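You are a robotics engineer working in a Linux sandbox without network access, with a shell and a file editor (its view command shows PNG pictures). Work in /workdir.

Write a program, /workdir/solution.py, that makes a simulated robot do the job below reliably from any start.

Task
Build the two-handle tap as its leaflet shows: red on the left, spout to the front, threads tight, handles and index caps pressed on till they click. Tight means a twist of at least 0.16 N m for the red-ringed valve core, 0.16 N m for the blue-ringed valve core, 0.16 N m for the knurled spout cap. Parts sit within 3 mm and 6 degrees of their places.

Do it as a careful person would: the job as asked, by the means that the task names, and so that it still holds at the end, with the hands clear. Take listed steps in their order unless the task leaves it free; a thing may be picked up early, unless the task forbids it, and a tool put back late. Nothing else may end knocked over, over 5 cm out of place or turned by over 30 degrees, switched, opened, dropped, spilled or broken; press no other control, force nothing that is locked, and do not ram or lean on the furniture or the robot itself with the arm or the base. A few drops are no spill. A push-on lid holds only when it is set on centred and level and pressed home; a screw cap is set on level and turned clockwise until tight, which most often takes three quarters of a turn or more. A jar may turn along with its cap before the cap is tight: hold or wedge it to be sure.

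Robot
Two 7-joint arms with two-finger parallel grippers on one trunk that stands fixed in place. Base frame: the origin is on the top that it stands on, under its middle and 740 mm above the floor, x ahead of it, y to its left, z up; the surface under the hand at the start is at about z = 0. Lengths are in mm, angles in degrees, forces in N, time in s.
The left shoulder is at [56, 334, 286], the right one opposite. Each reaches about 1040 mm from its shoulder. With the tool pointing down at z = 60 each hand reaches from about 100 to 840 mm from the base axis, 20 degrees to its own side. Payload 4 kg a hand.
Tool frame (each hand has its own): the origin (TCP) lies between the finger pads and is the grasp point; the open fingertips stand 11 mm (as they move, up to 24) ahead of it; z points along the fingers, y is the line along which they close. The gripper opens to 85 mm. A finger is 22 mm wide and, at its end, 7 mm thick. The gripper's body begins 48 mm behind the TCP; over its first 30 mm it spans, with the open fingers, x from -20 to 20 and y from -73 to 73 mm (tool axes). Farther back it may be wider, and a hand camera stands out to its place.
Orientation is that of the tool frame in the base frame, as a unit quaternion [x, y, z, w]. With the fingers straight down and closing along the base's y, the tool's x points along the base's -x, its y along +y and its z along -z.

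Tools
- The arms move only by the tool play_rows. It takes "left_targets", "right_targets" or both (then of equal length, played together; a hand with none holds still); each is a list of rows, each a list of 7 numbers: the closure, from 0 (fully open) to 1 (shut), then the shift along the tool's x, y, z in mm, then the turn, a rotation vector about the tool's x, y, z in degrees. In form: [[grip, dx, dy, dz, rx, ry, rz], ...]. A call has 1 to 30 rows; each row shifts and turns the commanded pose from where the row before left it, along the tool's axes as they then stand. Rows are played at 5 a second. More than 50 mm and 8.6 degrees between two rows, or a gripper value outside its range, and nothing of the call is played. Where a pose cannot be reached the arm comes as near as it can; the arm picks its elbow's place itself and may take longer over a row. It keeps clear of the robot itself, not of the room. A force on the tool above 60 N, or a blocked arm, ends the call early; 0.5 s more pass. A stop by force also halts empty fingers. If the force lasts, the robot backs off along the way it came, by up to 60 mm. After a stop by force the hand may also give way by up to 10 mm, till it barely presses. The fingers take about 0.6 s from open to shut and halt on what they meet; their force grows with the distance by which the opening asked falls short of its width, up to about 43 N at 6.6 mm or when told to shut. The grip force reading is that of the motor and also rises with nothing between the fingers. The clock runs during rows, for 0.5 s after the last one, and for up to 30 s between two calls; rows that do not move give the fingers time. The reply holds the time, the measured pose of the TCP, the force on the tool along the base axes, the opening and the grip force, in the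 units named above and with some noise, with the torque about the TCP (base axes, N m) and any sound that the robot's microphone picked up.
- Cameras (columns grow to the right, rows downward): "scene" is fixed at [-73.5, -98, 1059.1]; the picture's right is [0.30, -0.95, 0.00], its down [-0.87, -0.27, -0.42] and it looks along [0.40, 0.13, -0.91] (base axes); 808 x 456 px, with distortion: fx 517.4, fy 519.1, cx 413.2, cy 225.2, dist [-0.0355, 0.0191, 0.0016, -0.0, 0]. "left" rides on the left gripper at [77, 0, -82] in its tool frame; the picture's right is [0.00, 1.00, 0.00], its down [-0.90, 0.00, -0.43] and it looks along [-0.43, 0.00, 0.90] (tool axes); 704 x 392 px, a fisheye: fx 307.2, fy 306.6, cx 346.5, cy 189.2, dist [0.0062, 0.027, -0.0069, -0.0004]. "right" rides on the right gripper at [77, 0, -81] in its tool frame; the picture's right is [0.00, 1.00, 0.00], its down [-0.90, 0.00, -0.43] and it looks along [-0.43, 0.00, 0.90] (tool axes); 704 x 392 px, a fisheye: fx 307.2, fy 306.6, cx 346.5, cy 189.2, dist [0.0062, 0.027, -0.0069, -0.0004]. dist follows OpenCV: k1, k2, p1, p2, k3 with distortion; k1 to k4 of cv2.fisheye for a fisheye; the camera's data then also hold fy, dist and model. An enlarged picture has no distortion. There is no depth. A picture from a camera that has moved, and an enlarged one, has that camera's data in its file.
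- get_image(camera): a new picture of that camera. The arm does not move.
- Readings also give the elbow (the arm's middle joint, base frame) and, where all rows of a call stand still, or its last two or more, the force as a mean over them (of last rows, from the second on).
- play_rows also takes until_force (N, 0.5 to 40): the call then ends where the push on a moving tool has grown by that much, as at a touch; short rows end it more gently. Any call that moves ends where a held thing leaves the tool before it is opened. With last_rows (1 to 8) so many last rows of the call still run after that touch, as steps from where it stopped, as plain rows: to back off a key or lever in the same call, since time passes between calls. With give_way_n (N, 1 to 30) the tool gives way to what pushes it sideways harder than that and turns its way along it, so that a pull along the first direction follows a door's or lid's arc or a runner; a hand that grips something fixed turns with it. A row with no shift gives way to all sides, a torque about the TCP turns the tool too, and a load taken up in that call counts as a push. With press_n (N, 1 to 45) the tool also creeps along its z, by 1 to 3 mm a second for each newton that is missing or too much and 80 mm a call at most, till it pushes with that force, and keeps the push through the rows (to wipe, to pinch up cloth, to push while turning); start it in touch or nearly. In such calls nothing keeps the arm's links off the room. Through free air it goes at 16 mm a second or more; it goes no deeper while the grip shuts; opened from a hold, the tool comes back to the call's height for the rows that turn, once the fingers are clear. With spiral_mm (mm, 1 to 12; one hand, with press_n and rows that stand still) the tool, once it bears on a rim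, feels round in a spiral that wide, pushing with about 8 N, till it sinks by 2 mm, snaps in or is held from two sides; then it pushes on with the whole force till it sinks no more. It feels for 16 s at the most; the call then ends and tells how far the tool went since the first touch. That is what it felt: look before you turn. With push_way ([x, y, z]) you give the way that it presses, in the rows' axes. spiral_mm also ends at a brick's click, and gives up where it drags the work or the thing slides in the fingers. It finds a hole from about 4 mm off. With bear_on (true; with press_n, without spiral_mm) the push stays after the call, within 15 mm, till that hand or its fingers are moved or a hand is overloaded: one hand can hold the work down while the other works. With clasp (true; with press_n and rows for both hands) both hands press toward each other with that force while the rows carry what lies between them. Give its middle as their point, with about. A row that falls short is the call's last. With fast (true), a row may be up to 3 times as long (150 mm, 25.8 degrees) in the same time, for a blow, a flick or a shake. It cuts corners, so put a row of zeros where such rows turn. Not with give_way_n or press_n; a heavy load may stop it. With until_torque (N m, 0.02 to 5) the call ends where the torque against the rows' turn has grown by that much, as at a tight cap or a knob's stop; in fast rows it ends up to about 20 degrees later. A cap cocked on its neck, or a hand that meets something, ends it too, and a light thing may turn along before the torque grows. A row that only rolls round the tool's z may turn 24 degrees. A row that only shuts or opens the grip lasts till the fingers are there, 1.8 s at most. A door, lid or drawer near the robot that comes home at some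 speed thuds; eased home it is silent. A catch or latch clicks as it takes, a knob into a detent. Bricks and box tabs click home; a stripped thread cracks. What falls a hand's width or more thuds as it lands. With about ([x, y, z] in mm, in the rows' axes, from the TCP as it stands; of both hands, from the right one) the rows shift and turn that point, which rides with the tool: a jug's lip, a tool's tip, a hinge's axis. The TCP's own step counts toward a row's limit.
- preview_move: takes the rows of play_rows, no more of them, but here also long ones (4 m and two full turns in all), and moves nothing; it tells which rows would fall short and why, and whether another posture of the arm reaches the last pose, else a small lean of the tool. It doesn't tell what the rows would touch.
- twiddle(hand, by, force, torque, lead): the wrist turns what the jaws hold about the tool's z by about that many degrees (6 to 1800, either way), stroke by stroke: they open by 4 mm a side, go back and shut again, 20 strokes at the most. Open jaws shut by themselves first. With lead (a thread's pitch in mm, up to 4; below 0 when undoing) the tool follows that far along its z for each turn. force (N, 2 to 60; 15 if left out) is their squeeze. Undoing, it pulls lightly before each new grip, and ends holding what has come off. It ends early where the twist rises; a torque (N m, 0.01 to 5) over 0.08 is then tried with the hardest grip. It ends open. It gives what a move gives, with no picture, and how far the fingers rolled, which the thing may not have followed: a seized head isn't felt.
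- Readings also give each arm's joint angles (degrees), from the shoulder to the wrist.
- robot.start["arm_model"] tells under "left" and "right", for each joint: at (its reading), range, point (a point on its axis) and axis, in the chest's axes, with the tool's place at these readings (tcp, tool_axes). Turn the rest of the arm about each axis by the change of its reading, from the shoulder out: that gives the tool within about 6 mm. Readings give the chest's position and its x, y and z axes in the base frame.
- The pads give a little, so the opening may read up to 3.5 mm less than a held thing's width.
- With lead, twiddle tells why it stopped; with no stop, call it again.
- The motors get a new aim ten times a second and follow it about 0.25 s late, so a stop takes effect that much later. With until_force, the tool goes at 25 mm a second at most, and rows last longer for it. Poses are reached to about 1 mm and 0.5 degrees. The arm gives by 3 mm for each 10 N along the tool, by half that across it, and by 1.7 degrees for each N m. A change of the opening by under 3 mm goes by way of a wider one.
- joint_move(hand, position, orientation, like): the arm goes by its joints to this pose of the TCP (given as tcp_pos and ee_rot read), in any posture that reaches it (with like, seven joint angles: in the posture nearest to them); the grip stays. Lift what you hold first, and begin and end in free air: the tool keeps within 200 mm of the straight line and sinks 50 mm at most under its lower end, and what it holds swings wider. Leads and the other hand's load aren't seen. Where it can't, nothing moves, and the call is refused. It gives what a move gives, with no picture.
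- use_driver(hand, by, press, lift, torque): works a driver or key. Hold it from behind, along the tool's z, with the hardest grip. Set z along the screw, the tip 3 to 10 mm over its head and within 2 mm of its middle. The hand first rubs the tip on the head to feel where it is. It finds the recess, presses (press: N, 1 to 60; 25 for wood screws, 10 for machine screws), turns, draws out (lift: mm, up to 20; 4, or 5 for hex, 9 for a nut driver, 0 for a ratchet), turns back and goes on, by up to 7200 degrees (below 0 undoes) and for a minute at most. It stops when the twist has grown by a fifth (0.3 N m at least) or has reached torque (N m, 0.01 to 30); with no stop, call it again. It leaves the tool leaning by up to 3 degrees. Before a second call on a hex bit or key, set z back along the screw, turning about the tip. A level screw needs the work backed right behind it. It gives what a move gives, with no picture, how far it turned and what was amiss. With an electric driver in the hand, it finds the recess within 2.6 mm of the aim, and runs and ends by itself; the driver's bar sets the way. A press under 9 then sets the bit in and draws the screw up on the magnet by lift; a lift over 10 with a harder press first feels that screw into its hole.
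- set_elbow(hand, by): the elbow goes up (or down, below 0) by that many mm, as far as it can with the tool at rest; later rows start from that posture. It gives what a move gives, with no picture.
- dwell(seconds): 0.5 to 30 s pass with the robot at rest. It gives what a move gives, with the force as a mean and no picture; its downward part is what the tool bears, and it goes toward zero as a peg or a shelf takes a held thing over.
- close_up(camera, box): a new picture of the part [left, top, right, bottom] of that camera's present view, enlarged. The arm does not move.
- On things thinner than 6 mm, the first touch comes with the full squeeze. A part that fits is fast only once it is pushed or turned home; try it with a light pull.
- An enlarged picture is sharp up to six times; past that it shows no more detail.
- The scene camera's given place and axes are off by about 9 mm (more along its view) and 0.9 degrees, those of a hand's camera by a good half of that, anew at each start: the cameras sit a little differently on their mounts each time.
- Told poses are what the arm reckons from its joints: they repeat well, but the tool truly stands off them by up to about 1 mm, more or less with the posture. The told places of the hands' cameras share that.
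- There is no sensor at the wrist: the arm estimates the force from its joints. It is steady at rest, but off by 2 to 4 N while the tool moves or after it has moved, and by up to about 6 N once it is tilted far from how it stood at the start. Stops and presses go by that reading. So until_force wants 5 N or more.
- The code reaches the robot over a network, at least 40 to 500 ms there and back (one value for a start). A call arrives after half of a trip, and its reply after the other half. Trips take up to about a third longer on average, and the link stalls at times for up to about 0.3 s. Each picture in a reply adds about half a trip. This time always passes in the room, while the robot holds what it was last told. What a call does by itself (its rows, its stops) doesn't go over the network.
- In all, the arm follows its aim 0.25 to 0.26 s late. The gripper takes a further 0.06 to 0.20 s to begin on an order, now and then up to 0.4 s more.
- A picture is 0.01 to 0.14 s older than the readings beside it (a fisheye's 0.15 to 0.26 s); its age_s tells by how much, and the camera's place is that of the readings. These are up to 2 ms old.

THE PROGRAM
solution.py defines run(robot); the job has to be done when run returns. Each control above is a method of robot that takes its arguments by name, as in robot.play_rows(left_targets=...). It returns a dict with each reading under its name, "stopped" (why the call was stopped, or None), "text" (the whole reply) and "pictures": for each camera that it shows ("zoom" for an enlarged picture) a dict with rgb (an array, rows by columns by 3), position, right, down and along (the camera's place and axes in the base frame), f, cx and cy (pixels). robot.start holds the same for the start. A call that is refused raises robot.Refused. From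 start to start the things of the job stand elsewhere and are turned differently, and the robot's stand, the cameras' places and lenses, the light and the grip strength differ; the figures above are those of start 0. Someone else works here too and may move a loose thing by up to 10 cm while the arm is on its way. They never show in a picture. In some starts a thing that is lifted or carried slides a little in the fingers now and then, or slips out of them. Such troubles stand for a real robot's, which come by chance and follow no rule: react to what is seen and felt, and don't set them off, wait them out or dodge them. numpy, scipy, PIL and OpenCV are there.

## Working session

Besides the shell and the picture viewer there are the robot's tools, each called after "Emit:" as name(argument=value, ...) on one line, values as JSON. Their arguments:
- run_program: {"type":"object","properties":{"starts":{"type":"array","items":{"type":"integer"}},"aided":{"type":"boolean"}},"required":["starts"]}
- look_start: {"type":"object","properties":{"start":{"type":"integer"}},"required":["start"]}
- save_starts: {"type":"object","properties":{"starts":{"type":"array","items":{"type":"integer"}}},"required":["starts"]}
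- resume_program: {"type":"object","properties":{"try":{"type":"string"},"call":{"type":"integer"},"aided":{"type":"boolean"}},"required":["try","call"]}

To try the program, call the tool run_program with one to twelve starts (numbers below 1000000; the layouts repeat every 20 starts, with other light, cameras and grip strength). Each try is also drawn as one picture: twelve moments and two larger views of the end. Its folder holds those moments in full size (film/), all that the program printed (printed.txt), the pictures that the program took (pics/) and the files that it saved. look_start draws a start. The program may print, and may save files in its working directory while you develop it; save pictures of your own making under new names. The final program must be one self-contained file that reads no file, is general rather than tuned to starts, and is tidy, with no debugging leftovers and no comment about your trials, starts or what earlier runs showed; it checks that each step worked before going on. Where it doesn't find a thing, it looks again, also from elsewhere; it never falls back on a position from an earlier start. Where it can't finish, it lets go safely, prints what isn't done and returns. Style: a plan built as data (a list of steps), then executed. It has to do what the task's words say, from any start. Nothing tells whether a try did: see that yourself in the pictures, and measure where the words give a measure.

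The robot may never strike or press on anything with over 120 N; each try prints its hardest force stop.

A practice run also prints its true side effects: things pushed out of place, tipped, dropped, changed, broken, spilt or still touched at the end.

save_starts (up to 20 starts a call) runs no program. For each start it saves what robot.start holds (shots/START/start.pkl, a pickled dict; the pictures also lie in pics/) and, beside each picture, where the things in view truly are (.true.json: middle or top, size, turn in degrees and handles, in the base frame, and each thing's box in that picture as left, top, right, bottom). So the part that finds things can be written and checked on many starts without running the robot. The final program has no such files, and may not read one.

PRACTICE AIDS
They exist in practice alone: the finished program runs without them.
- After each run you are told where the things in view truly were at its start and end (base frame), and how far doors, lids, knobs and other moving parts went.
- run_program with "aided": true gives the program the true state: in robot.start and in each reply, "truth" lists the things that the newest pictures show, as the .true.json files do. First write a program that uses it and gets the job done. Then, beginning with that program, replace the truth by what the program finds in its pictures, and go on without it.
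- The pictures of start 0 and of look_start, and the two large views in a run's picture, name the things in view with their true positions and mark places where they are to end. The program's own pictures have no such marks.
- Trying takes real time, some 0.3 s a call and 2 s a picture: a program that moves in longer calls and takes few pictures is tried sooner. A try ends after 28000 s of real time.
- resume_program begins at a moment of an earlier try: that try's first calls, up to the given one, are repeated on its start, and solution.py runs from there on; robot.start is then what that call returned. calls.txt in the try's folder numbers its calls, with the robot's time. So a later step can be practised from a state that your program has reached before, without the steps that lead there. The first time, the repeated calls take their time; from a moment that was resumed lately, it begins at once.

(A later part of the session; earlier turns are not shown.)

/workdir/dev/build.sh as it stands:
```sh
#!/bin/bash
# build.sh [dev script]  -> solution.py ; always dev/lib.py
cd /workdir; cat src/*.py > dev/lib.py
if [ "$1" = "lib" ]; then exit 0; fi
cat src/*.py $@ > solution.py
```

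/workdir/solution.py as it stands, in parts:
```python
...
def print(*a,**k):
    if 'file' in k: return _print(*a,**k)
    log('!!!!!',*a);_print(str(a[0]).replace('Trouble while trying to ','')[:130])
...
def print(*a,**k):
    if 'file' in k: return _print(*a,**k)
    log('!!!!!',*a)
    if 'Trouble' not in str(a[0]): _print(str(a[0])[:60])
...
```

```bash
cd /workdir; dev/build.sh; python -c "import solution; print(len(solution.PLAN))"; grep -n -E "open\(|pickle|truth" solution.py; wc -l solution.py
```

```text
16
1316:def in_the_open(bench, hand_body, view, parts):
1374:        for part in in_the_open(bench, shot.body, shot.view, spot_parts(shot.view, kinds)):
2062 solution.py
```

Emit:
run_program(starts=[200,201,202,203,204,205,206,207,208,209])

```text
start 200: the program ran to its end; ended at 1355 s after 438 calls; force stops 0; side effects: none; picture: runs/032_start200/film.png
truly, at the start (base frame, mm): valve seat middle [195.0, 223.0, 7.0], turned 28.0 degrees; chrome shroud middle [295.0, 173.0, 22.0], turned -102.0 degrees; valve seat middle [397.0, -365.0, 7.0], turned 7.0 degrees; chrome shroud middle [339.0, -359.0, 22.0], turned -21.0 degrees; slide ring middle [445.0, 195.0, 10.0], turned -85.0 degrees; swivel spout middle [441.0, -205.0, 40.0], turned 2.0 degrees; red-ringed valve core middle [284.0, 274.0, 23.0], turned -145.0 degrees; red-ringed cross handle middle [477.0, 278.0, 12.0], turned -92.0 degrees; red index cap middle [180.0, 286.0, 8.0], turned -51.0 degrees; blue-ringed valve core middle [267.0, -101.0, 23.0], turned -110.0 degrees; blue-ringed cross handle middle [367.0, -263.0, 12.0], turned -96.0 degrees; blue index cap middle [246.0, -360.0, 8.0], turned -115.0 degrees; knurled spout cap middle [349.0, 245.0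, 10.0], turned -82.0 degrees; two-handle tap leaflet middle [598.0, 1.0, 133.0], turned -89.0 degrees; ring rest middle [445.0, 195.0, 4.0], turned -85.0 degrees
truly, at the end (base frame, mm): valve seat middle [355.0, 72.0, 51.0], turned -5.0 degrees; chrome shroud middle [354.0, 72.0, 66.0], turned -34.0 degrees; valve seat middle [354.0, -72.0, 51.0], turned 54.0 degrees; chrome shroud middle [355.0, -72.0, 66.0], turned 24.0 degrees; slide ring middle [355.0, 0.0, 55.0], turned -61.0 degrees; swivel spout middle [295.0, -1.0, 95.0], turned -89.0 degrees; red-ringed valve core middle [355.0, 72.0, 81.0], turned -158.0 degrees; red-ringed cross handle middle [355.0, 72.0, 102.0], turned -180.0 degrees; red index cap middle [355.0, 72.0, 117.0], turned -78.0 degrees; blue-ringed valve core middle [355.0, -72.0, 81.0], turned -102.0 degrees; blue-ringed cross handle middle [355.0, -72.0, 102.0], turned -90.0 degrees; blue index cap middle [355.0, -72.0, 117.0], turned -89.0 degrees; knurled spout cap middle [355.0, 0.0, 115.0], turned -110.0 degrees
Trouble while trying to put a seat into the left cup: the valve seat is not where it was
Trouble while trying to screw in the blue core: the right hand did not arrive: stopped in row 6 (right hand): the held thing left the tool; the commanded pose is now the measured one
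The tap is built.

start 201: the program ran to its end; ended at 1171 s after 410 calls; force stops 0; side effects: none; picture: runs/032_start201/film.png
truly, at the start (base frame, mm): valve seat middle [220.0, -28.0, 7.0], turned 11.0 degrees; chrome shroud middle [374.0, 386.0, 22.0], turned 176.0 degrees; valve seat middle [247.0, 22.0, 7.0], turned -112.0 degrees; chrome shroud middle [275.0, -169.0, 22.0], turned 129.0 degrees; slide ring middle [346.0, 231.0, 10.0], turned -91.0 degrees; swivel spout middle [469.0, -127.0, 40.0], turned -9.0 degrees; red-ringed valve core middle [302.0, 167.0, 23.0], turned -63.0 degrees; red-ringed cross handle middle [246.0, 241.0, 12.0], turned -113.0 degrees; red index cap middle [218.0, 331.0, 8.0], turned -117.0 degrees; blue-ringed valve core middle [116.0, -253.0, 23.0], turned 6.0 degrees; blue-ringed cross handle middle [320.0, -269.0, 12.0], turned 89.0 degrees; blue index cap middle [402.0, -303.0, 8.0], turned -114.0 degrees; knurled spout cap middle [452.0, 288.0, 10.0], turned 7.0 degrees; ring rest middle [346.0, 231.0, 4.0], turned -91.0 degrees; two-handle tap leaflet middle [618.0, 41.0, 133.0], turned -90.0 degrees
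truly, at the end (base frame, mm): valve seat middle [355.0, -72.0, 51.0], turned -24.0 degrees; chrome shroud middle [356.0, -72.0, 66.0], turned 115.0 degrees; valve seat middle [355.0, 72.0, 51.0], turned -125.0 degrees; chrome shroud middle [355.0, 73.0, 66.0], turned 144.0 degrees; slide ring middle [355.0, 0.0, 55.0], turned -134.0 degrees; swivel spout middle [295.0, 0.0, 95.0], turned -90.0 degrees; red-ringed valve core middle [355.0, 72.0, 81.0], turned -59.0 degrees; red-ringed cross handle middle [355.0, 72.0, 102.0], turned -180.0 degrees; red index cap middle [355.0, 72.0, 117.0], turned -157.0 degrees; blue-ringed valve core middle [355.0, -72.0, 81.0], turned 42.0 degrees; blue-ringed cross handle middle [355.0, -72.0, 102.0], turned 90.0 degrees; blue index cap middle [355.0, -72.0, 117.0], turned -83.0 degrees; knurled spout cap middle [355.0, 0.0, 115.0], turned -35.0 degrees
Trouble while trying to screw in the red core: the red-ringed valve core is not rightly between the fingers
The tap is built.

start 202: the program ran to its end; ended at 3918 s after 1247 calls; force stops 0; side effects: mixer handle cold on the floor; picture: runs/032_start202/film.png
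truly, at the start (base frame, mm): valve seat middle [331.0, 74.0, 7.0], turned 149.0 degrees; chrome shroud middle [92.0, 18.0, 22.0], turned -95.0 degrees; valve seat middle [234.0, -92.0, 7.0], turned 31.0 degrees; chrome shroud middle [209.0, -205.0, 22.0], turned 122.0 degrees; slide ring middle [424.0, 87.0, 10.0], turned -88.0 degrees; swivel spout middle [453.0, -385.0, 40.0], turned 1.0 degrees; red-ringed valve core middle [227.0, 15.0, 23.0], turned 155.0 degrees; red-ringed cross handle middle [410.0, 249.0, 12.0], turned -8.0 degrees; red index cap middle [224.0, 132.0, 8.0], turned 144.0 degrees; blue-ringed valve core middle [157.0, -30.0, 23.0], turned -156.0 degrees; blue-ringed cross handle middle [294.0, -364.0, 12.0], turned 111.0 degrees; blue index cap middle [198.0, -360.0, 8.0], turned -75.0 degrees; knurled spout cap middle [512.0, 171.0, 10.0], turned -125.0 degrees; ring rest middle [424.0, 87.0, 4.0], turned -88.0 degrees; two-handle tap leaflet middle [625.0, -130.0, 133.0], turned -92.0 degrees
truly, at the end (base frame, mm): valve seat middle [355.0, -172.0, 51.0], turned 127.0 degrees; chrome shroud middle [355.0, -172.0, 66.0], turned 28.0 degrees; valve seat middle [354.0, -28.0, 51.0], turned 18.0 degrees; chrome shroud middle [355.0, -27.0, 66.0], turned 138.0 degrees; slide ring middle [355.0, -99.0, 55.0], turned -60.0 degrees; swivel spout middle [295.0, -100.0, 95.0], turned -90.0 degrees; red-ringed valve core middle [355.0, -28.0, 81.0], turned 175.0 degrees; red-ringed cross handle middle [355.0, -28.0, 102.0], turned 0.0 degrees; red index cap middle [224.0, 132.0, 8.0], turned 144.0 degrees; blue-ringed valve core middle [355.0, -172.0, 81.0], turned -11.0 degrees; blue-ringed cross handle middle [511.0, -713.0, -728.0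], turned -113.0 degrees; blue index cap middle [198.0, -360.0, 8.0], turned -75.0 degrees; knurled spout cap middle [355.0, -100.0, 115.0], turned -155.0 degrees
Trouble while trying to put a seat into the left cup: the valve seat is not where it was
Trouble while trying to screw in the blue core: the blue-ringed valve core is not rightly between the fingers
Trouble while trying to screw in the blue core: the blue-ringed valve core is not rightly between the fingers
Trouble while trying to press on the blue handle: the right hand did not arrive: stopped (right hand): the held thing left the tool; the commanded pose is now the measured one
Trouble while trying to press on the blue handle: the right hand did not arrive: stopped (right hand): the held thing left the tool; the commanded pose is now the measured one
Trouble while trying to press on the blue handle: the blue-ringed cross handle is nowhere to be seen
Trouble while trying to press on the blue handle: the blue-ringed cross handle is nowhere to be seen
Trouble while trying to press on the blue handle: the blue-ringed cross handle is nowhere to be seen
Trouble while trying to press on the blue handle: the blue-ringed cross handle is nowhere to be seen
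Trouble while trying to press on the blue handle: the blue-ringed cross handle is nowhere to be seen
Trouble while trying to press on the blue handle: the blue-ringed cross handle is nowhere to be seen
Trouble while trying to press on the blue handle: the blue-ringed cross handle is nowhere to be seen
Trouble while trying to press on the blue handle: the blue-ringed cross handle is nowhere to be seen
Not done: press on the blue handle; press in the red index cap; press in the blue index cap; see that the spout is still to the front

start 203: the program ran to its end; ended at 1700 s after 601 calls; force stops 0; side effects: none; picture: runs/032_start203/film.png
truly, at the start (base frame, mm): valve seat middle [276.0, 136.0, 7.0], turned 125.0 degrees; chrome shroud middle [361.0, 258.0, 22.0], turned 109.0 degrees; valve seat middle [129.0, -120.0, 7.0], turned 147.0 degrees; chrome shroud middle [351.0, 34.0, 22.0], turned 85.0 degrees; slide ring middle [258.0, 213.0, 10.0], turned -94.0 degrees; swivel spout middle [364.0, -303.0, 40.0], turned 11.0 degrees; red-ringed valve core middle [161.0, 91.0, 23.0], turned 6.0 degrees; red-ringed cross handle middle [154.0, 221.0, 12.0], turned -59.0 degrees; red index cap middle [305.0, 336.0, 8.0], turned 85.0 degrees; blue-ringed valve core middle [474.0, -320.0, 23.0], turned 56.0 degrees; blue-ringed cross handle middle [221.0, -303.0, 12.0], turned 23.0 degrees; blue index cap middle [287.0, -435.0, 8.0], turned 79.0 degrees; knurled spout cap middle [444.0, 267.0, 10.0], turned -133.0 degrees; ring rest middle [258.0, 213.0, 4.0], turned -94.0 degrees; two-handle tap leaflet middle [524.0, -50.0, 133.0], turned -90.0 degrees
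truly, at the end (base frame, mm): valve seat middle [255.0, 22.0, 51.0], turned 126.0 degrees; chrome shroud middle [256.0, -122.0, 66.0], turned 83.0 degrees; valve seat middle [256.0, -122.0, 51.0], turned 162.0 degrees; chrome shroud middle [255.0, 22.0, 66.0], turned -147.0 degrees; slide ring middle [255.0, -50.0, 55.0], turned -112.0 degrees; swivel spout middle [195.0, -50.0, 95.0], turned -89.0 degrees; red-ringed valve core middle [255.0, 22.0, 81.0], turned 20.0 degrees; red-ringed cross handle middle [255.0, 22.0, 102.0], turned -90.0 degrees; red index cap middle [255.0, 22.0, 117.0], turned 77.0 degrees; blue-ringed valve core middle [255.0, -122.0, 81.0], turned 112.0 degrees; blue-ringed cross handle middle [255.0, -122.0, 102.0], turned 90.0 degrees; blue index cap middle [255.0, -122.0, 117.0], turned 134.0 degrees; knurled spout cap middle [255.0, -50.0, 115.0], turned 166.0 degrees
Trouble while trying to put on the left shroud: the chrome shroud is not rightly between the fingers
Trouble while trying to press on the red handle: the right hand did not arrive: stopped (right hand): the held thing left the tool; the commanded pose is now the measured one
Trouble while trying to press on the red handle: the right hand did not arrive: stopped in row 6 (right hand): the held thing left the tool; the commanded pose is now the measured one
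Trouble while trying to press in the blue index cap: the blue index cap is not where it was
The tap is built.

start 204: the program ran to its end; ended at 1704 s after 562 calls; force stops 0; side effects: none; picture: runs/032_start204/film.png
truly, at the start (base frame, mm): valve seat middle [220.0, 392.0, 7.0], turned -70.0 degrees; chrome shroud middle [161.0, -98.0, 22.0], turned -110.0 degrees; valve seat middle [211.0, -187.0, 7.0], turned -144.0 degrees; chrome shroud middle [541.0, -313.0, 22.0], turned 151.0 degrees; slide ring middle [398.0, 195.0, 10.0], turned -99.0 degrees; swivel spout middle [415.0, -302.0, 40.0], turned 1.0 degrees; red-ringed valve core middle [26.0, 222.0, 23.0], turned 105.0 degrees; red-ringed cross handle middle [321.0, 171.0, 12.0], turned -91.0 degrees; red index cap middle [317.0, 351.0, 8.0], turned 90.0 degrees; blue-ringed valve core middle [73.0, -240.0, 23.0], turned -58.0 degrees; blue-ringed cross handle middle [307.0, -305.0, 12.0], turned -34.0 degrees; blue index cap middle [174.0, -409.0, 8.0], turned -69.0 degrees; knurled spout cap middle [388.0, 270.0, 10.0], turned 12.0 degrees; two-handle tap leaflet middle [565.0, -36.0, 133.0], turned -89.0 degrees; ring rest middle [398.0, 195.0, 4.0], turned -99.0 degrees
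truly, at the end (base frame, mm): valve seat middle [305.0, -122.0, 51.0], turned -52.0 degrees; chrome shroud middle [305.0, 23.0, 66.0], turned -99.0 degrees; valve seat middle [305.0, 22.0, 51.0], turned -114.0 degrees; chrome shroud middle [306.0, -122.0, 66.0], turned -96.0 degrees; slide ring middle [305.0, -50.0, 55.0], turned -90.0 degrees; swivel spout middle [245.0, -51.0, 95.0], turned -89.0 degrees; red-ringed valve core middle [305.0, 22.0, 81.0], turned 123.0 degrees; red-ringed cross handle middle [305.0, 22.0, 102.0], turned -90.0 degrees; red index cap middle [305.0, 22.0, 117.0], turned 30.0 degrees; blue-ringed valve core middle [305.0, -122.0, 81.0], turned -11.0 degrees; blue-ringed cross handle middle [305.0, -122.0, 102.0], turned 0.0 degrees; blue index cap middle [305.0, -122.0, 117.0], turned 172.0 degrees; knurled spout cap middle [305.0, -50.0, 115.0], turned -33.0 degrees
Trouble while trying to put a seat into the left cup: the valve seat is not rightly between the fingers
Trouble while trying to screw in the blue core: the right hand did not arrive: stopped (right hand): the held thing left the tool; the commanded pose is now the measured one
Trouble while trying to press in the blue index cap: the blue index cap is not rightly between the fingers
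The tap is built.

start 205: the program ran to its end; ended at 1141 s after 351 calls; force stops 0; side effects: none; picture: runs/032_start205/film.png
truly, at the start (base frame, mm): valve seat middle [508.0, 336.0, 7.0], turned 144.0 degrees; chrome shroud middle [173.0, 99.0, 22.0], turned 107.0 degrees; valve seat middle [294.0, -136.0, 7.0], turned -137.0 degrees; chrome shroud middle [416.0, 183.0, 22.0], turned 130.0 degrees; slide ring middle [407.0, 296.0, 10.0], turned -111.0 degrees; swivel spout middle [393.0, -256.0, 40.0], turned 3.0 degrees; red-ringed valve core middle [318.0, 285.0, 23.0], turned -11.0 degrees; red-ringed cross handle middle [380.0, 402.0, 12.0], turned -117.0 degrees; red index cap middle [297.0, 398.0, 8.0], turned 95.0 degrees; blue-ringed valve core middle [7.0, -200.0, 23.0], turned -150.0 degrees; blue-ringed cross handle middle [219.0, -188.0, 12.0], turned 24.0 degrees; blue index cap middle [173.0, -277.0, 8.0], turned -57.0 degrees; knurled spout cap middle [464.0, 419.0, 10.0], turned 93.0 degrees; two-handle tap leaflet middle [574.0, 50.0, 133.0], turned -90.0 degrees; ring rest middle [407.0, 296.0, 4.0], turned -111.0 degrees
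truly, at the end (base frame, mm): valve seat middle [305.0, -22.0, 51.0], turned 101.0 degrees; chrome shroud middle [305.0, -22.0, 66.0], turned 112.0 degrees; valve seat middle [305.0, 122.0, 51.0], turned -123.0 degrees; chrome shroud middle [305.0, 121.0, 66.0], turned 120.0 degrees; slide ring middle [305.0, 50.0, 55.0], turned -165.0 degrees; swivel spout middle [245.0, 50.0, 95.0], turned -90.0 degrees; red-ringed valve core middle [305.0, 122.0, 81.0], turned -49.0 degrees; red-ringed cross handle middle [305.0, 122.0, 102.0], turned 180.0 degrees; red index cap middle [305.0, 122.0, 117.0], turned 34.0 degrees; blue-ringed cross handle middle [305.0, -22.0, 102.0], turned 90.0 degrees; blue index cap middle [305.0, -22.0, 117.0], turned -21.0 degrees; knurled spout cap middle [305.0, 50.0, 115.0], turned 37.0 degrees
The tap is built.

start 206: the program ran to its end; ended at 1079 s after 365 calls; force stops 0; side effects: none; picture: runs/032_start206/film.png
truly, at the start (base frame, mm): valve seat middle [165.0, 252.0, 7.0], turned -171.0 degrees; chrome shroud middle [207.0, -45.0, 22.0], turned 27.0 degrees; valve seat middle [448.0, -52.0, 7.0], turned -49.0 degrees; chrome shroud middle [202.0, -284.0, 22.0], turned 176.0 degrees; slide ring middle [421.0, 139.0, 10.0], turned -56.0 degrees; swivel spout middle [454.0, -207.0, 40.0], turned -3.0 degrees; red-ringed valve core middle [214.0, 88.0, 23.0], turned 106.0 degrees; red-ringed cross handle middle [459.0, 261.0, 12.0], turned -86.0 degrees; red index cap middle [238.0, 202.0, 8.0], turned -128.0 degrees; blue-ringed valve core middle [265.0, -221.0, 23.0], turned -60.0 degrees; blue-ringed cross handle middle [353.0, -261.0, 12.0], turned -90.0 degrees; blue index cap middle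 [272.0, -340.0, 8.0], turned -84.0 degrees; knurled spout cap middle [568.0, 231.0, 10.0], turned -146.0 degrees; ring rest middle [421.0, 139.0, 4.0], turned -56.0 degrees; two-handle tap leaflet middle [615.0, -56.0, 133.0], turned -94.0 degrees
truly, at the end (base frame, mm): valve seat middle [355.0, -122.0, 51.0], turned 138.0 degrees; chrome shroud middle [355.0, 22.0, 66.0], turned 93.0 degrees; valve seat middle [355.0, 22.0, 51.0], turned -46.0 degrees; chrome shroud middle [355.0, -122.0, 66.0], turned -161.0 degrees; slide ring middle [355.0, -50.0, 55.0], turned -103.0 degrees; swivel spout middle [295.0, -50.0, 95.0], turned -90.0 degrees; red-ringed valve core middle [355.0, 22.0, 81.0], turned 87.0 degrees; red-ringed cross handle middle [355.0, 22.0, 102.0], turned -90.0 degrees; red index cap middle [355.0, 22.0, 117.0], turned -147.0 degrees; blue-ringed valve core middle [355.0, -122.0, 81.0], turned -46.0 degrees; blue-ringed cross handle middle [355.0, -122.0, 102.0], turned -90.0 degrees; blue index cap middle [355.0, -122.0, 117.0], turned -68.0 degrees; knurled spout cap middle [355.0, -50.0, 115.0], turned 169.0 degrees
The tap is built.

start 207: the program ran to its end; ended at 999 s after 341 calls; force stops 0; side effects: none; picture: runs/032_start207/film.png
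truly, at the start (base frame, mm): valve seat middle [270.0, 110.0, 7.0], turned -59.0 degrees; chrome shroud middle [526.0, 241.0, 22.0], turned -80.0 degrees; valve seat middle [190.0, -47.0, 7.0], turned -119.0 degrees; chrome shroud middle [459.0, -170.0, 22.0], turned -170.0 degrees; slide ring middle [444.0, 54.0, 10.0], turned -110.0 degrees; swivel spout middle [500.0, -382.0, 40.0], turned -18.0 degrees; red-ringed valve core middle [265.0, -139.0, 23.0], turned -92.0 degrees; red-ringed cross handle middle [280.0, 175.0, 12.0], turned 101.0 degrees; red index cap middle [350.0, 121.0, 8.0], turned 60.0 degrees; blue-ringed valve core middle [460.0, -235.0, 23.0], turned -1.0 degrees; blue-ringed cross handle middle [377.0, -317.0, 12.0], turned -23.0 degrees; blue index cap middle [327.0, -424.0, 8.0], turned -111.0 degrees; knurled spout cap middle [446.0, 190.0, 10.0], turned -18.0 degrees; two-handle tap leaflet middle [619.0, -41.0, 133.0], turned -91.0 degrees; ring rest middle [444.0, 54.0, 4.0], turned -110.0 degrees
truly, at the end (base frame, mm): valve seat middle [355.0, -28.0, 51.0], turned -61.0 degrees; chrome shroud middle [354.0, -172.0, 66.0], turned 159.0 degrees; valve seat middle [355.0, -172.0, 51.0], turned -87.0 degrees; chrome shroud middle [355.0, -28.0, 66.0], turned -142.0 degrees; slide ring middle [355.0, -100.0, 55.0], turned -75.0 degrees; swivel spout middle [295.0, -100.0, 95.0], turned -90.0 degrees; red-ringed valve core middle [355.0, -28.0, 81.0], turned -74.0 degrees; red-ringed cross handle middle [355.0, -28.0, 102.0], turned 90.0 degrees; red index cap middle [355.0, -28.0, 117.0], turned 46.0 degrees; blue-ringed valve core middle [355.0, -172.0, 81.0], turned 23.0 degrees; blue-ringed cross handle middle [355.0,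 -172.0, 102.0], turned 0.0 degrees; blue index cap middle [355.0, -172.0, 117.0], turned -66.0 degrees; knurled spout cap middle [355.0, -100.0, 115.0], turned -45.0 degrees
The tap is built.

start 208: the program ran to its end; ended at 1160 s after 423 calls; force stops 0; side effects: none; picture: runs/032_start208/film.png
truly, at the start (base frame, mm): valve seat middle [218.0, 115.0, 7.0], turned 113.0 degrees; chrome shroud middle [454.0, 208.0, 22.0], turned 93.0 degrees; valve seat middle [521.0, -412.0, 7.0], turned 34.0 degrees; chrome shroud middle [217.0, -111.0, 22.0], turned -169.0 degrees; slide ring middle [437.0, 126.0, 10.0], turned -73.0 degrees; swivel spout middle [455.0, -359.0, 40.0], turned 0.0 degrees; red-ringed valve core middle [361.0, 338.0, 23.0], turned -24.0 degrees; red-ringed cross handle middle [352.0, 236.0, 12.0], turned -117.0 degrees; red index cap middle [239.0, 198.0, 8.0], turned -153.0 degrees; blue-ringed valve core middle [308.0, -284.0, 23.0], turned -110.0 degrees; blue-ringed cross handle middle [349.0, -436.0, 12.0], turned -67.0 degrees; blue index cap middle [251.0, -334.0, 8.0], turned -5.0 degrees; knurled spout cap middle [353.0, 90.0, 10.0], turned -79.0 degrees; ring rest middle [437.0, 126.0, 4.0], turned -73.0 degrees; two-handle tap leaflet middle [602.0, -121.0, 133.0], turned -94.0 degrees
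truly, at the end (base frame, mm): valve seat middle [355.0, -28.0, 51.0], turned 116.0 degrees; chrome shroud middle [355.0, -172.0, 66.0], turned 42.0 degrees; valve seat middle [356.0, -171.0, 51.0], turned 126.0 degrees; chrome shroud middle [355.0, -28.0, 66.0], turned -144.0 degrees; slide ring middle [355.0, -100.0, 55.0], turned -107.0 degrees; swivel spout middle [295.0, -100.0, 95.0], turned -90.0 degrees; red-ringed valve core middle [355.0, -28.0, 81.0], turned -70.0 degrees; red-ringed cross handle middle [355.0, -28.0, 102.0], turned -90.0 degrees; red index cap middle [355.0, -28.0, 117.0], turned -179.0 degrees; blue-ringed valve core middle [355.0, -172.0, 81.0], turned -86.0 degrees; blue-ringed cross handle middle [355.0, -172.0, 102.0], turned 0.0 degrees; blue index cap middle [355.0, -172.0, 117.0], turned 10.0 degrees; knurled spout cap middle [355.0, -100.0, 115.0], turned -92.0 degrees
Trouble while trying to put a seat into the right cup: the valve seat is not rightly between the fingers
Trouble while trying to put on the spout: the swivel spout is not rightly between the fingers
The tap is built.

start 209: the program ran to its end; ended at 1071 s after 365 calls; force stops 0; side effects: none; picture: runs/032_start209/film.png
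truly, at the start (base frame, mm): valve seat middle [213.0, 51.0, 7.0], turned -112.0 degrees; chrome shroud middle [226.0, -165.0, 22.0], turned -23.0 degrees; valve seat middle [247.0, -229.0, 7.0], turned -34.0 degrees; chrome shroud middle [171.0, -320.0, 22.0], turned 136.0 degrees; slide ring middle [429.0, 76.0, 10.0], turned -83.0 degrees; swivel spout middle [446.0, -387.0, 40.0], turned 0.0 degrees; red-ringed valve core middle [53.0, 200.0, 23.0], turned -134.0 degrees; red-ringed cross handle middle [430.0, 213.0, 12.0], turned -89.0 degrees; red index cap middle [265.0, 216.0, 8.0], turned -149.0 degrees; blue-ringed valve core middle [259.0, -63.0, 23.0], turned -102.0 degrees; blue-ringed cross handle middle [346.0, -387.0, 12.0], turned -87.0 degrees; blue index cap middle [351.0, -465.0, 8.0], turned -87.0 degrees; knurled spout cap middle [329.0, 277.0, 10.0], turned -94.0 degrees; two-handle tap leaflet middle [596.0, -112.0, 133.0], turned -90.0 degrees; ring rest middle [429.0, 76.0, 4.0], turned -83.0 degrees
truly, at the end (base frame, mm): valve seat middle [356.0, -28.0, 51.0], turned -155.0 degrees; chrome shroud middle [355.0, -28.0, 66.0], turned -8.0 degrees; valve seat middle [355.0, -172.0, 51.0], turned -27.0 degrees; chrome shroud middle [356.0, -172.0, 66.0], turned 167.0 degrees; slide ring middle [355.0, -100.0, 55.0], turned -102.0 degrees; swivel spout middle [295.0, -101.0, 95.0], turned -89.0 degrees; red-ringed valve core middle [355.0, -28.0, 81.0], turned 123.0 degrees; red-ringed cross handle middle [355.0, -28.0, 102.0], turned -90.0 degrees; red index cap middle [355.0, -28.0, 117.0], turned -179.0 degrees; blue-ringed valve core middle [355.0, -172.0, 81.0], turned -121.0 degrees; blue-ringed cross handle middle [355.0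, -172.0, 102.0], turned 0.0 degrees; blue index cap middle [355.0, -172.0, 117.0], turned -27.0 degrees; knurled spout cap middle [355.0, -100.0, 115.0], turned -139.0 degrees
The tap is built.
```

```bash
cd /workdir; cp solution.py old/solution_run032.py; ls runs/032_start202; cat runs/032_start202/calls.txt | wc -l; grep -n -E "left the tool|thud" runs/032_start202/calls.txt | cut -c1-260 | head; sed -n '1,3p' runs/032_start202/calls.txt | cut -c1-300
```

```text
calls.txt
film
film.png
pics
printed.txt
solution.py
1245
1 7.9 s joint_move
2 15.7 s joint_move
3 15.8 s close_up
```

View /workdir/runs/032_start202/film.png

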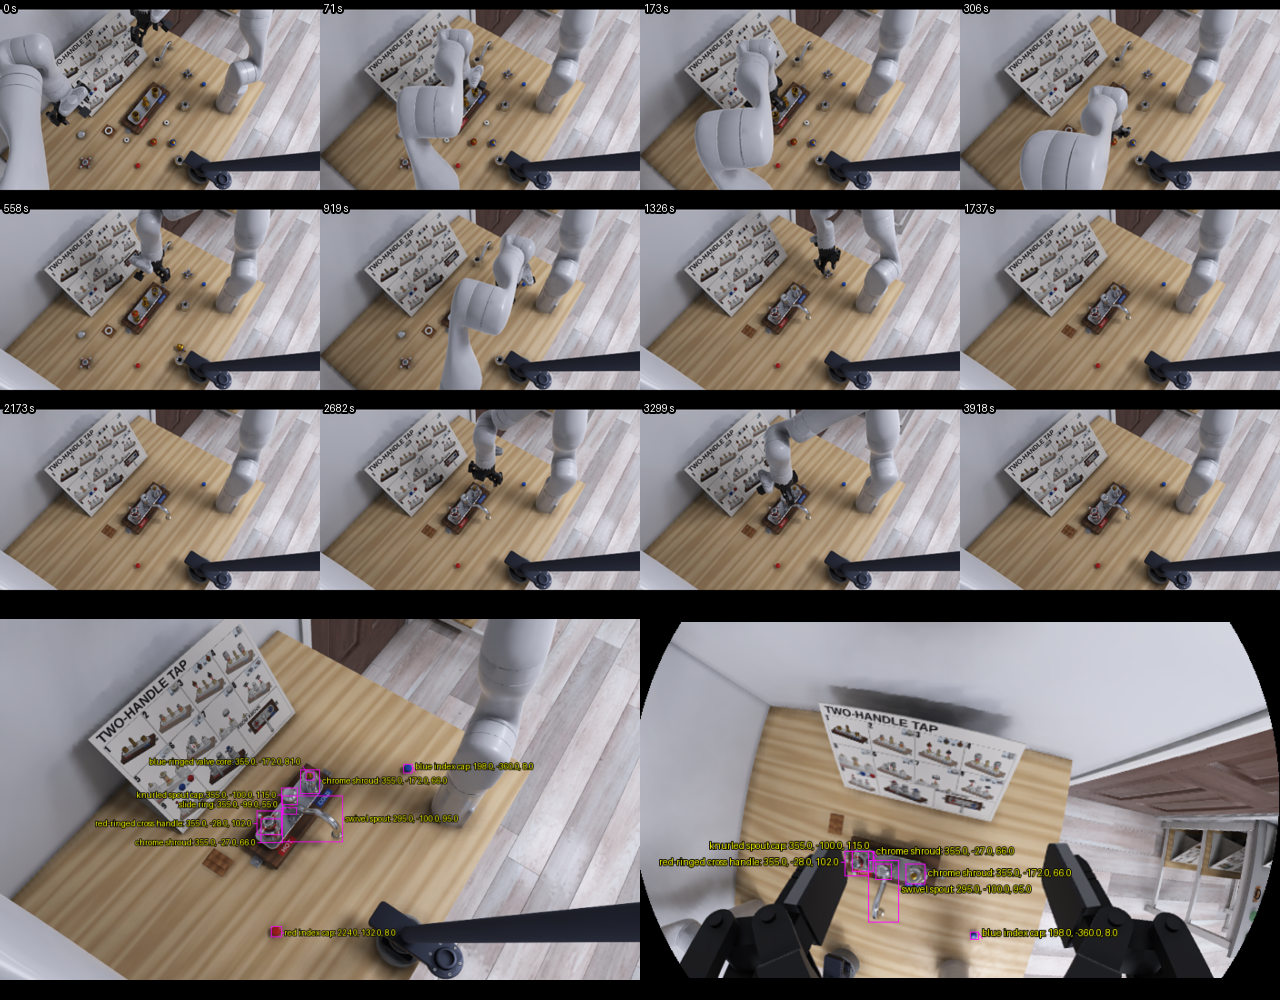

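```bash
cd /workdir; awk '{ if ($4=="close_up") n++; if ($2>1200 && $2<1345) printf "%s:%s:%s%s  ", $1,$2,substr($4,1,5), ($4=="close_up"? "#" n-1 : "") }' runs/032_start202/calls.txt; echo; ls runs/032_start202/pics | head -5; cat dev/pics.py
```

```text
404:1247.2:twidd  405:1259.3:twidd  406:1260.2:play_  407:1261.5:play_  408:1262.7:play_  409:1262.8:close#137  410:1264.7:play_  411:1268.2:joint  412:1268.4:close#138  413:1270.1:joint  414:1274.2:play_  415:1274.3:close#139  416:1277.0:play_  417:1278.5:play_  418:1280.4:play_  419:1283.5:joint  420:1283.7:close#140  421:1287.3:play_  422:1289.5:play_  423:1291.0:play_  424:1292.4:play_  425:1293.7:play_  426:1296.1:play_  427:1297.8:play_  428:1300.5:play_  429:1301.7:play_  430:1303.1:play_  431:1304.2:play_  432:1305.1:play_  433:1306.4:play_  434:1308.2:play_  435:1308.4:close#141  436:1312.0:play_  437:1315.6:joint  438:1320.4:joint  439:1320.5:close#142  440:1322.3:joint  441:1326.4:play_  442:1326.5:close#143  443:1329.3:play_  444:1330.9:play_  445:1332.7:play_  446:1334.6:joint  447:1340.8:play_  448:1341.9:play_  
000_left.json
000_left.png
000_right.json
000_right.png
000_scene.json
import sys; sys.path.insert(0,'/workdir/dev')
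from prof import *
# pics.py width run:i run:i ...
w=int(sys.argv[1]);I=[]
for a in sys.argv[2:]:
    r,ii=a.split(':');r=r.replace('/','_start')
    for i in ii.split(','):
        im=cv2.resize(cv2.imread(zooms(r)[int(i)]),(w,w),interpolation=cv2.INTER_AREA);cv2.putText(im,r[9:]+':'+i,(3,12),0,0.4,(0,0,0));I.append(im)
c=min(len(I),1300//w);I+=[0*I[0]]*(-len(I)%c)
cv2.imwrite('/workdir/dev/a.png',np.vstack([np.hstack(I[k:k+c]) for k in range(0,len(I),c)]))
```

```bash
cd /workdir; cat src/60_hand.py src/70_bench.py
```

```text
# ---------------------------------------------------------------- one arm with its hand

STILL = np.zeros(6)


class Hand:
    """Moves one arm, keeps track of its commanded pose and looks through its camera."""

    def __init__(self, robot, side):
        start = robot.start
        self.robot, self.side = robot, side
        self.chain = Chain(start["arm_model"][side], start["chest position"])
        self.outward = np.sign(self.chain.shoulder[1])
        self.swivel, self.trail = 0.0, []
        self.mount, self.drift = np.zeros(6), np.zeros(3)
        self.board = None
        self.load = None
        self.heard = ""
        self.take(start)
        self.aim_here()
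        self.gap = min(self.opening, 85.0)
        self.clear_height = self.place[2]
        self.lens = start["pictures"][side]
        self.wood = wood_hues(self.lens)
        camera = View(self.lens)
        self.camera_place = (camera.origin - self.place) @ self.axes
        self.camera_axes = self.axes.T @ camera.axes

    def take(self, reply):
        self.place = np.array(reply[f"{self.side}_tcp_pos"], float)
        self.axes = Rotation.from_quat(reply[f"{self.side}_ee_rot"]).as_matrix()
        self.joints = np.array(reply[f"{self.side}_joint angles"], float)
        self.force = np.array(reply[f"{self.side}_contact_force"], float)
        self.opening = reply[f"{self.side}_opening"]
        self.heard += reply["text"]
        return reply

    def aim_here(self):
        self.aim, self.aim_axes = self.place.copy(), self.axes.copy()

    def call(self, control, **arguments):
        try:
            return getattr(self.robot, control)(**arguments)
        except self.robot.Refused as refusal:
            raise Trouble(f"{control} was refused: {refusal}") from None

    def rest(self):
        self.take(self.call("dwell", seconds=0.5))

    def play(self, steps, **options):
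        """Plays rows (shift and turn) with the present grip; gives the reason for any stop."""
        rows = [[1 - self.gap / 85, *map(float, step)] for step in steps]
        reply = self.take(self.call("play_rows", **{f"{self.side}_targets": rows}, **options))
        for step in np.array(steps, float):
            self.aim = self.aim + self.aim_axes @ step[:3]
            self.aim_axes = self.aim_axes @ spin(step[3:])
        stopped = reply["stopped"]
        if stopped and "row's line" in stopped:
            line = unit(self.aim_axes @ np.array(steps[-1][:3], float))
            self.aim = self.aim + line * ((self.place - self.aim) @ line)
        elif stopped or "press_n" in options:
            self.aim_here()
        return stopped

    def slide(self, place, axes=None, pace=20.0, **options):
        """Goes along a straight line, pace mm a row; gives why it stopped, if it did."""
        axes = self.aim_axes if axes is None else axes
        way = place - self.aim
        twist = Rotation.from_matrix(self.aim_axes.T @ axes).as_rotvec(degrees=True)
        count = int(np.ceil(max(np.linalg.norm(way) / pace, np.linalg.norm(twist) / 6, 1)))
        steps = [[*(way / count) @ self.aim_axes @ spin(twist * k / count), *twist / count]
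                 for k in range(count)]
        for first in range(0, count, 30):
            stopped = self.play(steps[first:first + 30], **options)
            if stopped:
                return stopped
        return None

    def go(self, place, axes=None, pace=20.0, **options):
        """Like slide, but anything short of arriving is a trouble."""
        stopped = self.slide(place, axes, pace, **options)
        if not stopped and np.linalg.norm(self.place - place) > 2.5:
            self.aim = self.place.copy()
            stopped = self.slide(place, axes, pace, **options)
        if np.linalg.norm(self.place - place) > (2 if stopped else 4):
            raise Trouble(f"the {self.side} hand did not arrive: {stopped or 'out of reach'}")

    def lift(self, **options):
        """Goes straight back up to the height at which the hand came."""
        if self.place[2] < self.clear_height - 5:
            self.go(at(self.aim, self.clear_height), **options)

    def swing(self, joints, splits=2):
        """Goes by the joints to a posture; in shorter legs if the robot finds no way in one."""
        _, _, place, axes = self.chain.forward(joints)
        self.trail.append(self.joints)
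        try:
            reply = self.take(self.call(
                "joint_move", hand=self.side, position=place.tolist(), like=joints.tolist(),
                orientation=Rotation.from_matrix(axes).as_quat().tolist()))
        except Trouble:
            if not splits:
                raise
            self.swing((self.joints + joints) / 2, splits - 1)
            return self.swing(joints, splits - 1)
        self.aim, self.aim_axes, self.clear_height = place, axes, self.place[2]
        if reply["stopped"]:
            self.aim_here()
            raise Trouble(f"the {self.side} hand did not arrive: {reply['stopped']}")

    def arm_blocks(self, joints):
        """Blocks that hold the arm in a posture, with room to spare."""
        elbow, wrist, tcp, _ = self.chain.forward(joints)
        links = ((self.chain.shoulder, elbow, 1), (elbow, wrist, 1), (wrist, tcp, 0.6))
        balls = np.vstack([link_balls(a, b, np.linspace(0, end, 7), 63) for a, b, end in links])
        return ball_blocks(balls) + [block(tcp, tcp[2] - 30, 1200, 110)]

    def set_gap(self, gap):
        self.gap = float(np.clip(gap, 0, 85))
        self.play([STILL])

    def let_go(self):
        self.load = None
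        self.set_gap(self.opening + 10 * (self.gap < self.opening - 3))

    def hides(self, points):
        """Which points lie within the fingers."""
        x, y, z = np.moveaxis((points - self.place) @ self.axes, -1, 0)
        return ((abs(x) < 12) & (abs(abs(y) - self.opening / 2 - 7) < 8)
                & (z < tip_reach(self.opening) + 1))

    def held_part(self):
        """The held part where it now is."""
        load = self.load
        return Part(load.kind, self.place + self.axes @ load.foot, self.axes @ load.axes)

    def lens_view(self):
        """The camera where it now stands, with no new picture."""
        right, down, along = (self.axes @ self.camera_axes).T
        return View({**self.lens, "position": self.place + self.axes @ self.camera_place,
                     "right": right, "down": down, "along": along}, self.mount)

    def look(self, point, radius):
        """An enlarged view of what lies within radius of a point."""
        box = box_about(self.lens_view(), point, radius)
        picture = self.call("close_up", camera=self.side, box=box)["pictures"]["zoom"]
        told = View(picture, drift=self.drift)
        self.axes = told.axes @ self.camera_axes.T
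        self.place = told.origin - self.axes @ self.camera_place
        return View({**picture, "wood": self.wood}, self.mount, self.drift)


def box_about(view, point, radius):
    """A square of the view's picture that holds what lies within radius of a point."""
    if not view.shows(point):
        raise Trouble("the camera does not see that place")
    half = np.clip(view.focal[0] * np.arctan(radius / np.linalg.norm(point - view.origin)),
                   40, view.size.min() / 2)
    middle = np.clip(view.project(point), half, view.size - half)
    return [int(v) for v in (*(middle - half), *(middle + half))]


@dataclass
class Stance:
    """A pose of a hand with the swing of its elbow."""
    hand: Hand
    place: np.ndarray
    axes: np.ndarray
    swivel: float = 0.0
    cost: float = 0.0

    def raised_to(self, z):
        return replace(self, place=at(self.place, max(z, self.place[2])))

    def solve(self):
        return self.hand.chain.inverse(self.place, self.axes, self.swivel)


def stance_by_base(hand, reach, inward, z, pitch=0.0):
    """A stance ahead of the hand's own base, turned inward by an angle."""
    yaw = -hand.outward * inward
    return Stance(hand, at(hand.chain.shoulder + reach * heading(yaw), z), hand_axes(yaw, pitch))


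def parked(hand):
    return stance_by_base(hand, 445, 12, 650, -30)


@dataclass
class Load:
    """A held part: its foot, its axes and the point that the pads pinch, in the tool's frame."""
    kind: Kind
    grip: Grip
    foot: np.ndarray
    axes: np.ndarray
    pinched: np.ndarray

    def balls(self):
        return moved(part_balls(self.kind), self.foot, self.axes)

    @property
    def ready(self):
        """Whether it can be fitted as it is held."""
        return (self.grip is self.kind.grips[0] and abs(self.foot[0]) < 7.5
                and angle_between(self.axes[:, 2], -UP) < 6)


# ---------------------------------------------------------------- moving over the table

NO_BALLS = np.zeros((0, 4))
CRUISE = 140.0      # with the TCP this high, hand and load pass over every loose part
HOVER = 190.0       # and this high, the hand passes over the tap
ROOMY = 12.0        # a gap that is wide enough to swing through without care
ARM_MARGIN = 6.0    # added to all but the fingers near the room and the robot
JOINT_SWEEP = np.array([1, 1, 1, 1, 0.5, 0.5, 0.2])


def waypoints(stance):
    """Postures through which an arm may come to a stance or leave it."""
    hand, wrist = stance.hand, stance.solve()[0][6]
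    hubs = [stance_by_base(hand, *hub) for hub in ((380, 45, 260), (350, 25, 420))]
    points = [np.append(hub.solve()[0][:6], wrist) for hub in hubs]
    for z, share in product((0, 180, 240, 330), (0, 0.3, 0.7)):
        place = stance.place + share * at(hubs[0].place - stance.place, 0)
        joints, spare = replace(stance, place=place).raised_to(z).solve()
        if spare > 2 and (z > place[2] + 5 or share and not z):
            points.append(joints)
    return points


class Bench:
    """What is known of the table, and the moves of the two hands over it."""

    def __init__(self, robot, kinds):
        self.hands = [Hand(robot, side) for side in ("left", "right")]
        self.wanted = list(kinds)
        self.room = self.board = None
        self.first_shots = []
        self.loose, self.fitted, self.rests = [], [], []
        self.doubtful, self.failed = [], []
        self.tries = self.vain_searches = 0

    def other(self, hand):
        return self.hands[hand is self.hands[0]]

    def stock(self, kind):
        return [part for part in self.loose if part.kind is kind]

    def lacks(self, kind):
        return self.wanted.count(kind) > len(self.stock(kind))

    def doubt(self, part):
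        """Forgets a loose part; only a look from close by will find it at this place again."""
        if part in self.loose:
            self.loose.remove(part)
            self.doubtful.append(part)

    @contextmanager
    def trying(self, stance):
        """Notes a stance at which there is trouble, so that another is chosen next time."""
        self.failed.append(stance)
        yield
        self.failed.pop()

    def tap_blocks(self, skip=None):
        return board_blocks(self.board) + [b for part in self.fitted if part is not skip
                                           for b in part_blocks(part)]

    def blocks(self, skip=None):
        return self.tap_blocks(skip) + [b for part in self.loose if part is not skip
                                        for b in part_blocks(part)]

    def robot_blocks(self):
        return TRUNK_BLOCKS + [block(hand.chain.shoulder, 0, 335, 50) for hand in self.hands]

    def clearance(self, hand, joints, other_joints, gap, carried, skip=None):
        """How far an arm stays from everything, for rows of joint angles."""
        elbow, wrist, tcp, axes = hand.chain.forward(joints)
        gripper = moved(np.vstack([hand_balls(gap), carried]), tcp, axes)
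        upper = link_balls(hand.chain.shoulder + 0 * elbow, elbow, (0.25, 0.5, 0.75, 1), 46)
        lower = np.concatenate([gripper, link_balls(elbow, wrist, (0, 0.33, 0.66), 48)], -2)
        robot = self.robot_blocks() + self.other(hand).arm_blocks(other_joints)
        between = gripper[..., :, None, :3] - upper[..., None, :, :3]
        own = (np.linalg.norm(between, axis=-1).min(axis=-1) - gripper[..., 3] - 46).min(axis=-1)
        lower[..., 3] += ARM_MARGIN * (lower[..., 3] > 10)
        bare = gripper[..., :gripper.shape[-2] - len(carried), :]
        table = (bare[..., 2] - bare[..., 3] + 10 * (bare[..., 3] < 10)).min(axis=-1)
        return np.minimum.reduce([own - ARM_MARGIN, table, self.room.gaps(lower),
                                  gaps_to_blocks(lower, robot),
                                  gaps_to_blocks(gripper, self.blocks(skip))])

    def best_stance(self, hand, places, axes, gap, costs=0.0, top=CRUISE, carried=NO_BALLS,
                    skip=None, limit=np.inf):
        """Of some poses, the cheapest under a limit that the hand can come down to from top."""
        costs = costs + np.zeros(len(places))
        for failed in self.failed:
            costs += 40 * ((failed.hand is hand) & ((axes * failed.axes).sum(axis=(1, 2)) > 2.8)
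                           & (np.linalg.norm(places - failed.place, axis=1) < 20))
        ways = places[:, None] + np.maximum(top - places[:, 2:], 0)[:, None] * np.outer(
            (0, 0.1, 0.22, 0.4, 0.7, 1), UP)
        best, other_joints = None, parked(self.other(hand)).solve()[0]
        for swivel in (0, 20, -20, 40, -40):
            toll = costs + 0.5 * abs(swivel)
            if toll.min() >= limit:
                break
            joints, spare = hand.chain.inverse(ways, axes[:, None], swivel)
            smooth = np.abs(np.diff(joints, axis=1)).max(axis=(1, 2)) < 30
            able = np.flatnonzero((spare.min(axis=1) > 3) & smooth & (toll < limit))
            if not len(able):
                continue
            room = self.clearance(hand, joints[able], other_joints, gap, carried, skip).min(axis=1)
            wrist = joints[able, 0, 6]
            cost = (toll[able] + 3 * np.maximum(8 - room, 0) + np.where(room < 1, np.inf, 0)
                    + 0.01 * np.abs(wrist - hand.joints[6]) + (wrist / 100) ** 4)
            if cost.min() < limit:
                k, limit = able[cost.argmin()], cost.min()
                best = Stance(hand, places[k], axes[k], swivel, limit)
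        return best

    def route(self, goal, leeway):
        """Joint angles through which an arm swings clear of everything to a stance."""
        hand = goal.hand
        carried = hand.load.balls() if hand.load else NO_BALLS
        ends = [hand.joints, goal.solve()[0]]

        def room(a, b):
            way = np.linspace(a, b, 2 + int(np.abs((b - a) * JOINT_SWEEP).max() / 1.5))
            return self.clearance(hand, way, self.other(hand).joints, hand.opening, carried).min()

        tightest = min(room(end, end) for end in ends) - 1
        if room(*ends) >= min(ROOMY, tightest):
            return []
        nodes = np.array(ends + hand.trail[-8:] + waypoints(goal)
                         + waypoints(Stance(hand, hand.place, hand.axes, hand.swivel)))
        lengths, checked = 20 + np.abs(nodes[:, None] - nodes).max(axis=2), set()
        while True:
            _, onward = dijkstra(lengths, indices=1, return_predecessors=True)
            if onward[0] < 0:
                raise Trouble(f"the {hand.side} hand has no clear way")
            way = [0]
            while way[-1] != 1:
                way.append(onward[way[-1]])
            legs = {frozenset(leg) for leg in zip(way, way[1:])} - checked
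            if not legs:
                return nodes[way[1:-1]]
            checked |= legs
            for i, j in legs:
                gap = room(nodes[i], nodes[j])
                clear = gap >= min(1, tightest) - leeway
                lengths[[i, j], [j, i]] += 20 * max(ROOMY - gap, 0) if clear else np.inf

    def swing(self, goal, leeway=0.0):
        """Takes a hand to a stance on a clear way, using up at most leeway of the margins."""
        for joints in self.route(goal, leeway):
            goal.hand.swing(joints)
        goal.hand.swing(goal.solve()[0])
        goal.hand.swivel = goal.swivel

    def park(self, hand):
        if np.linalg.norm(hand.place - parked(hand).place) > 20:
            self.swing(parked(hand), leeway=3)

    def park_both(self):
        for hand in sorted(self.hands, key=lambda hand: hand.place[2]):
            self.park(hand)

    def travel(self, goal):
        """Parks the other hand, then takes this one to a stance."""
        self.park(self.other(goal.hand))
        self.swing(goal)
```

```bash
cd /workdir; awk '{ if ($4=="close_up") n++; if ($2>1330 && $2<1560) printf "%s:%s:%s%s  ", $1,$2,substr($4,1,2), ($4=="close_up"? "#" n-1 : "") }' runs/032_start202/calls.txt; echo
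```

```text
444:1330.9:pl  445:1332.7:pl  446:1334.6:jo  447:1340.8:pl  448:1341.9:pl  449:1345.0:pl  450:1346.2:pl  451:1347.5:pl  452:1349.3:jo  453:1349.5:cl#144  454:1350.9:jo  455:1354.9:pl  456:1355.1:cl#145  457:1357.8:pl  458:1359.5:pl  459:1361.4:pl  460:1364.2:jo  461:1365.3:dw  462:1366.8:pl  463:1366.9:cl#146  464:1371.2:jo  465:1371.4:cl#147  466:1380.7:jo  467:1380.9:cl#148  468:1388.4:jo  469:1390.8:jo  470:1393.2:jo  471:1393.3:cl#149  472:1393.5:cl#150  473:1393.8:cl#151  474:1394.0:cl#152  475:1395.4:jo  476:1396.7:jo  477:1396.8:cl#153  478:1397.1:cl#154  479:1397.4:cl#155  480:1397.6:cl#156  481:1399.4:jo  482:1401.0:jo  483:1401.2:cl#157  484:1401.4:cl#158  485:1401.7:cl#159  486:1401.9:cl#160  487:1404.1:jo  488:1406.2:jo  489:1406.4:cl#161  490:1406.6:cl#162  491:1406.9:cl#163  492:1407.1:cl#164  493:1423.3:pl  494:1426.5:jo  495:1429.4:jo  496:1429.5:cl#165  497:1431.3:jo  498:1435.3:pl  499:1435.5:cl#166  500:1438.2:pl  501:1439.8:pl  502:1441.6:pl  503:1444.1:jo  504:1445.2:dw  505:1446.7:pl  506:1449.0:jo  507:1449.1:cl#167  508:1455.0:jo  509:1455.1:cl#168  510:1463.9:jo  511:1464.0:cl#169  512:1470.7:jo  513:1473.0:jo  514:1475.4:jo  515:1475.5:cl#170  516:1475.8:cl#171  517:1476.1:cl#172  518:1476.3:cl#173  519:1477.7:jo  520:1479.0:jo  521:1479.1:cl#174  522:1479.4:cl#175  523:1479.6:cl#176  524:1479.9:cl#177  525:1481.6:jo  526:1483.3:jo  527:1483.5:cl#178  528:1483.7:cl#179  529:1484.0:cl#180  530:1484.2:cl#181  531:1486.2:jo  532:1488.0:jo  533:1488.2:cl#182  534:1488.4:cl#183  535:1488.7:cl#184  536:1488.9:cl#185  537:1504.6:jo  538:1510.4:jo  539:1510.5:cl#186  540:1516.5:jo  541:1516.7:cl#187  542:1522.6:jo  543:1522.8:cl#188  544:1538.6:jo  545:1538.8:cl#189  546:1544.7:jo  547:1545.9:jo  548:1546.1:cl#190  549:1552.0:jo  550:1552.2:cl#191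  
```

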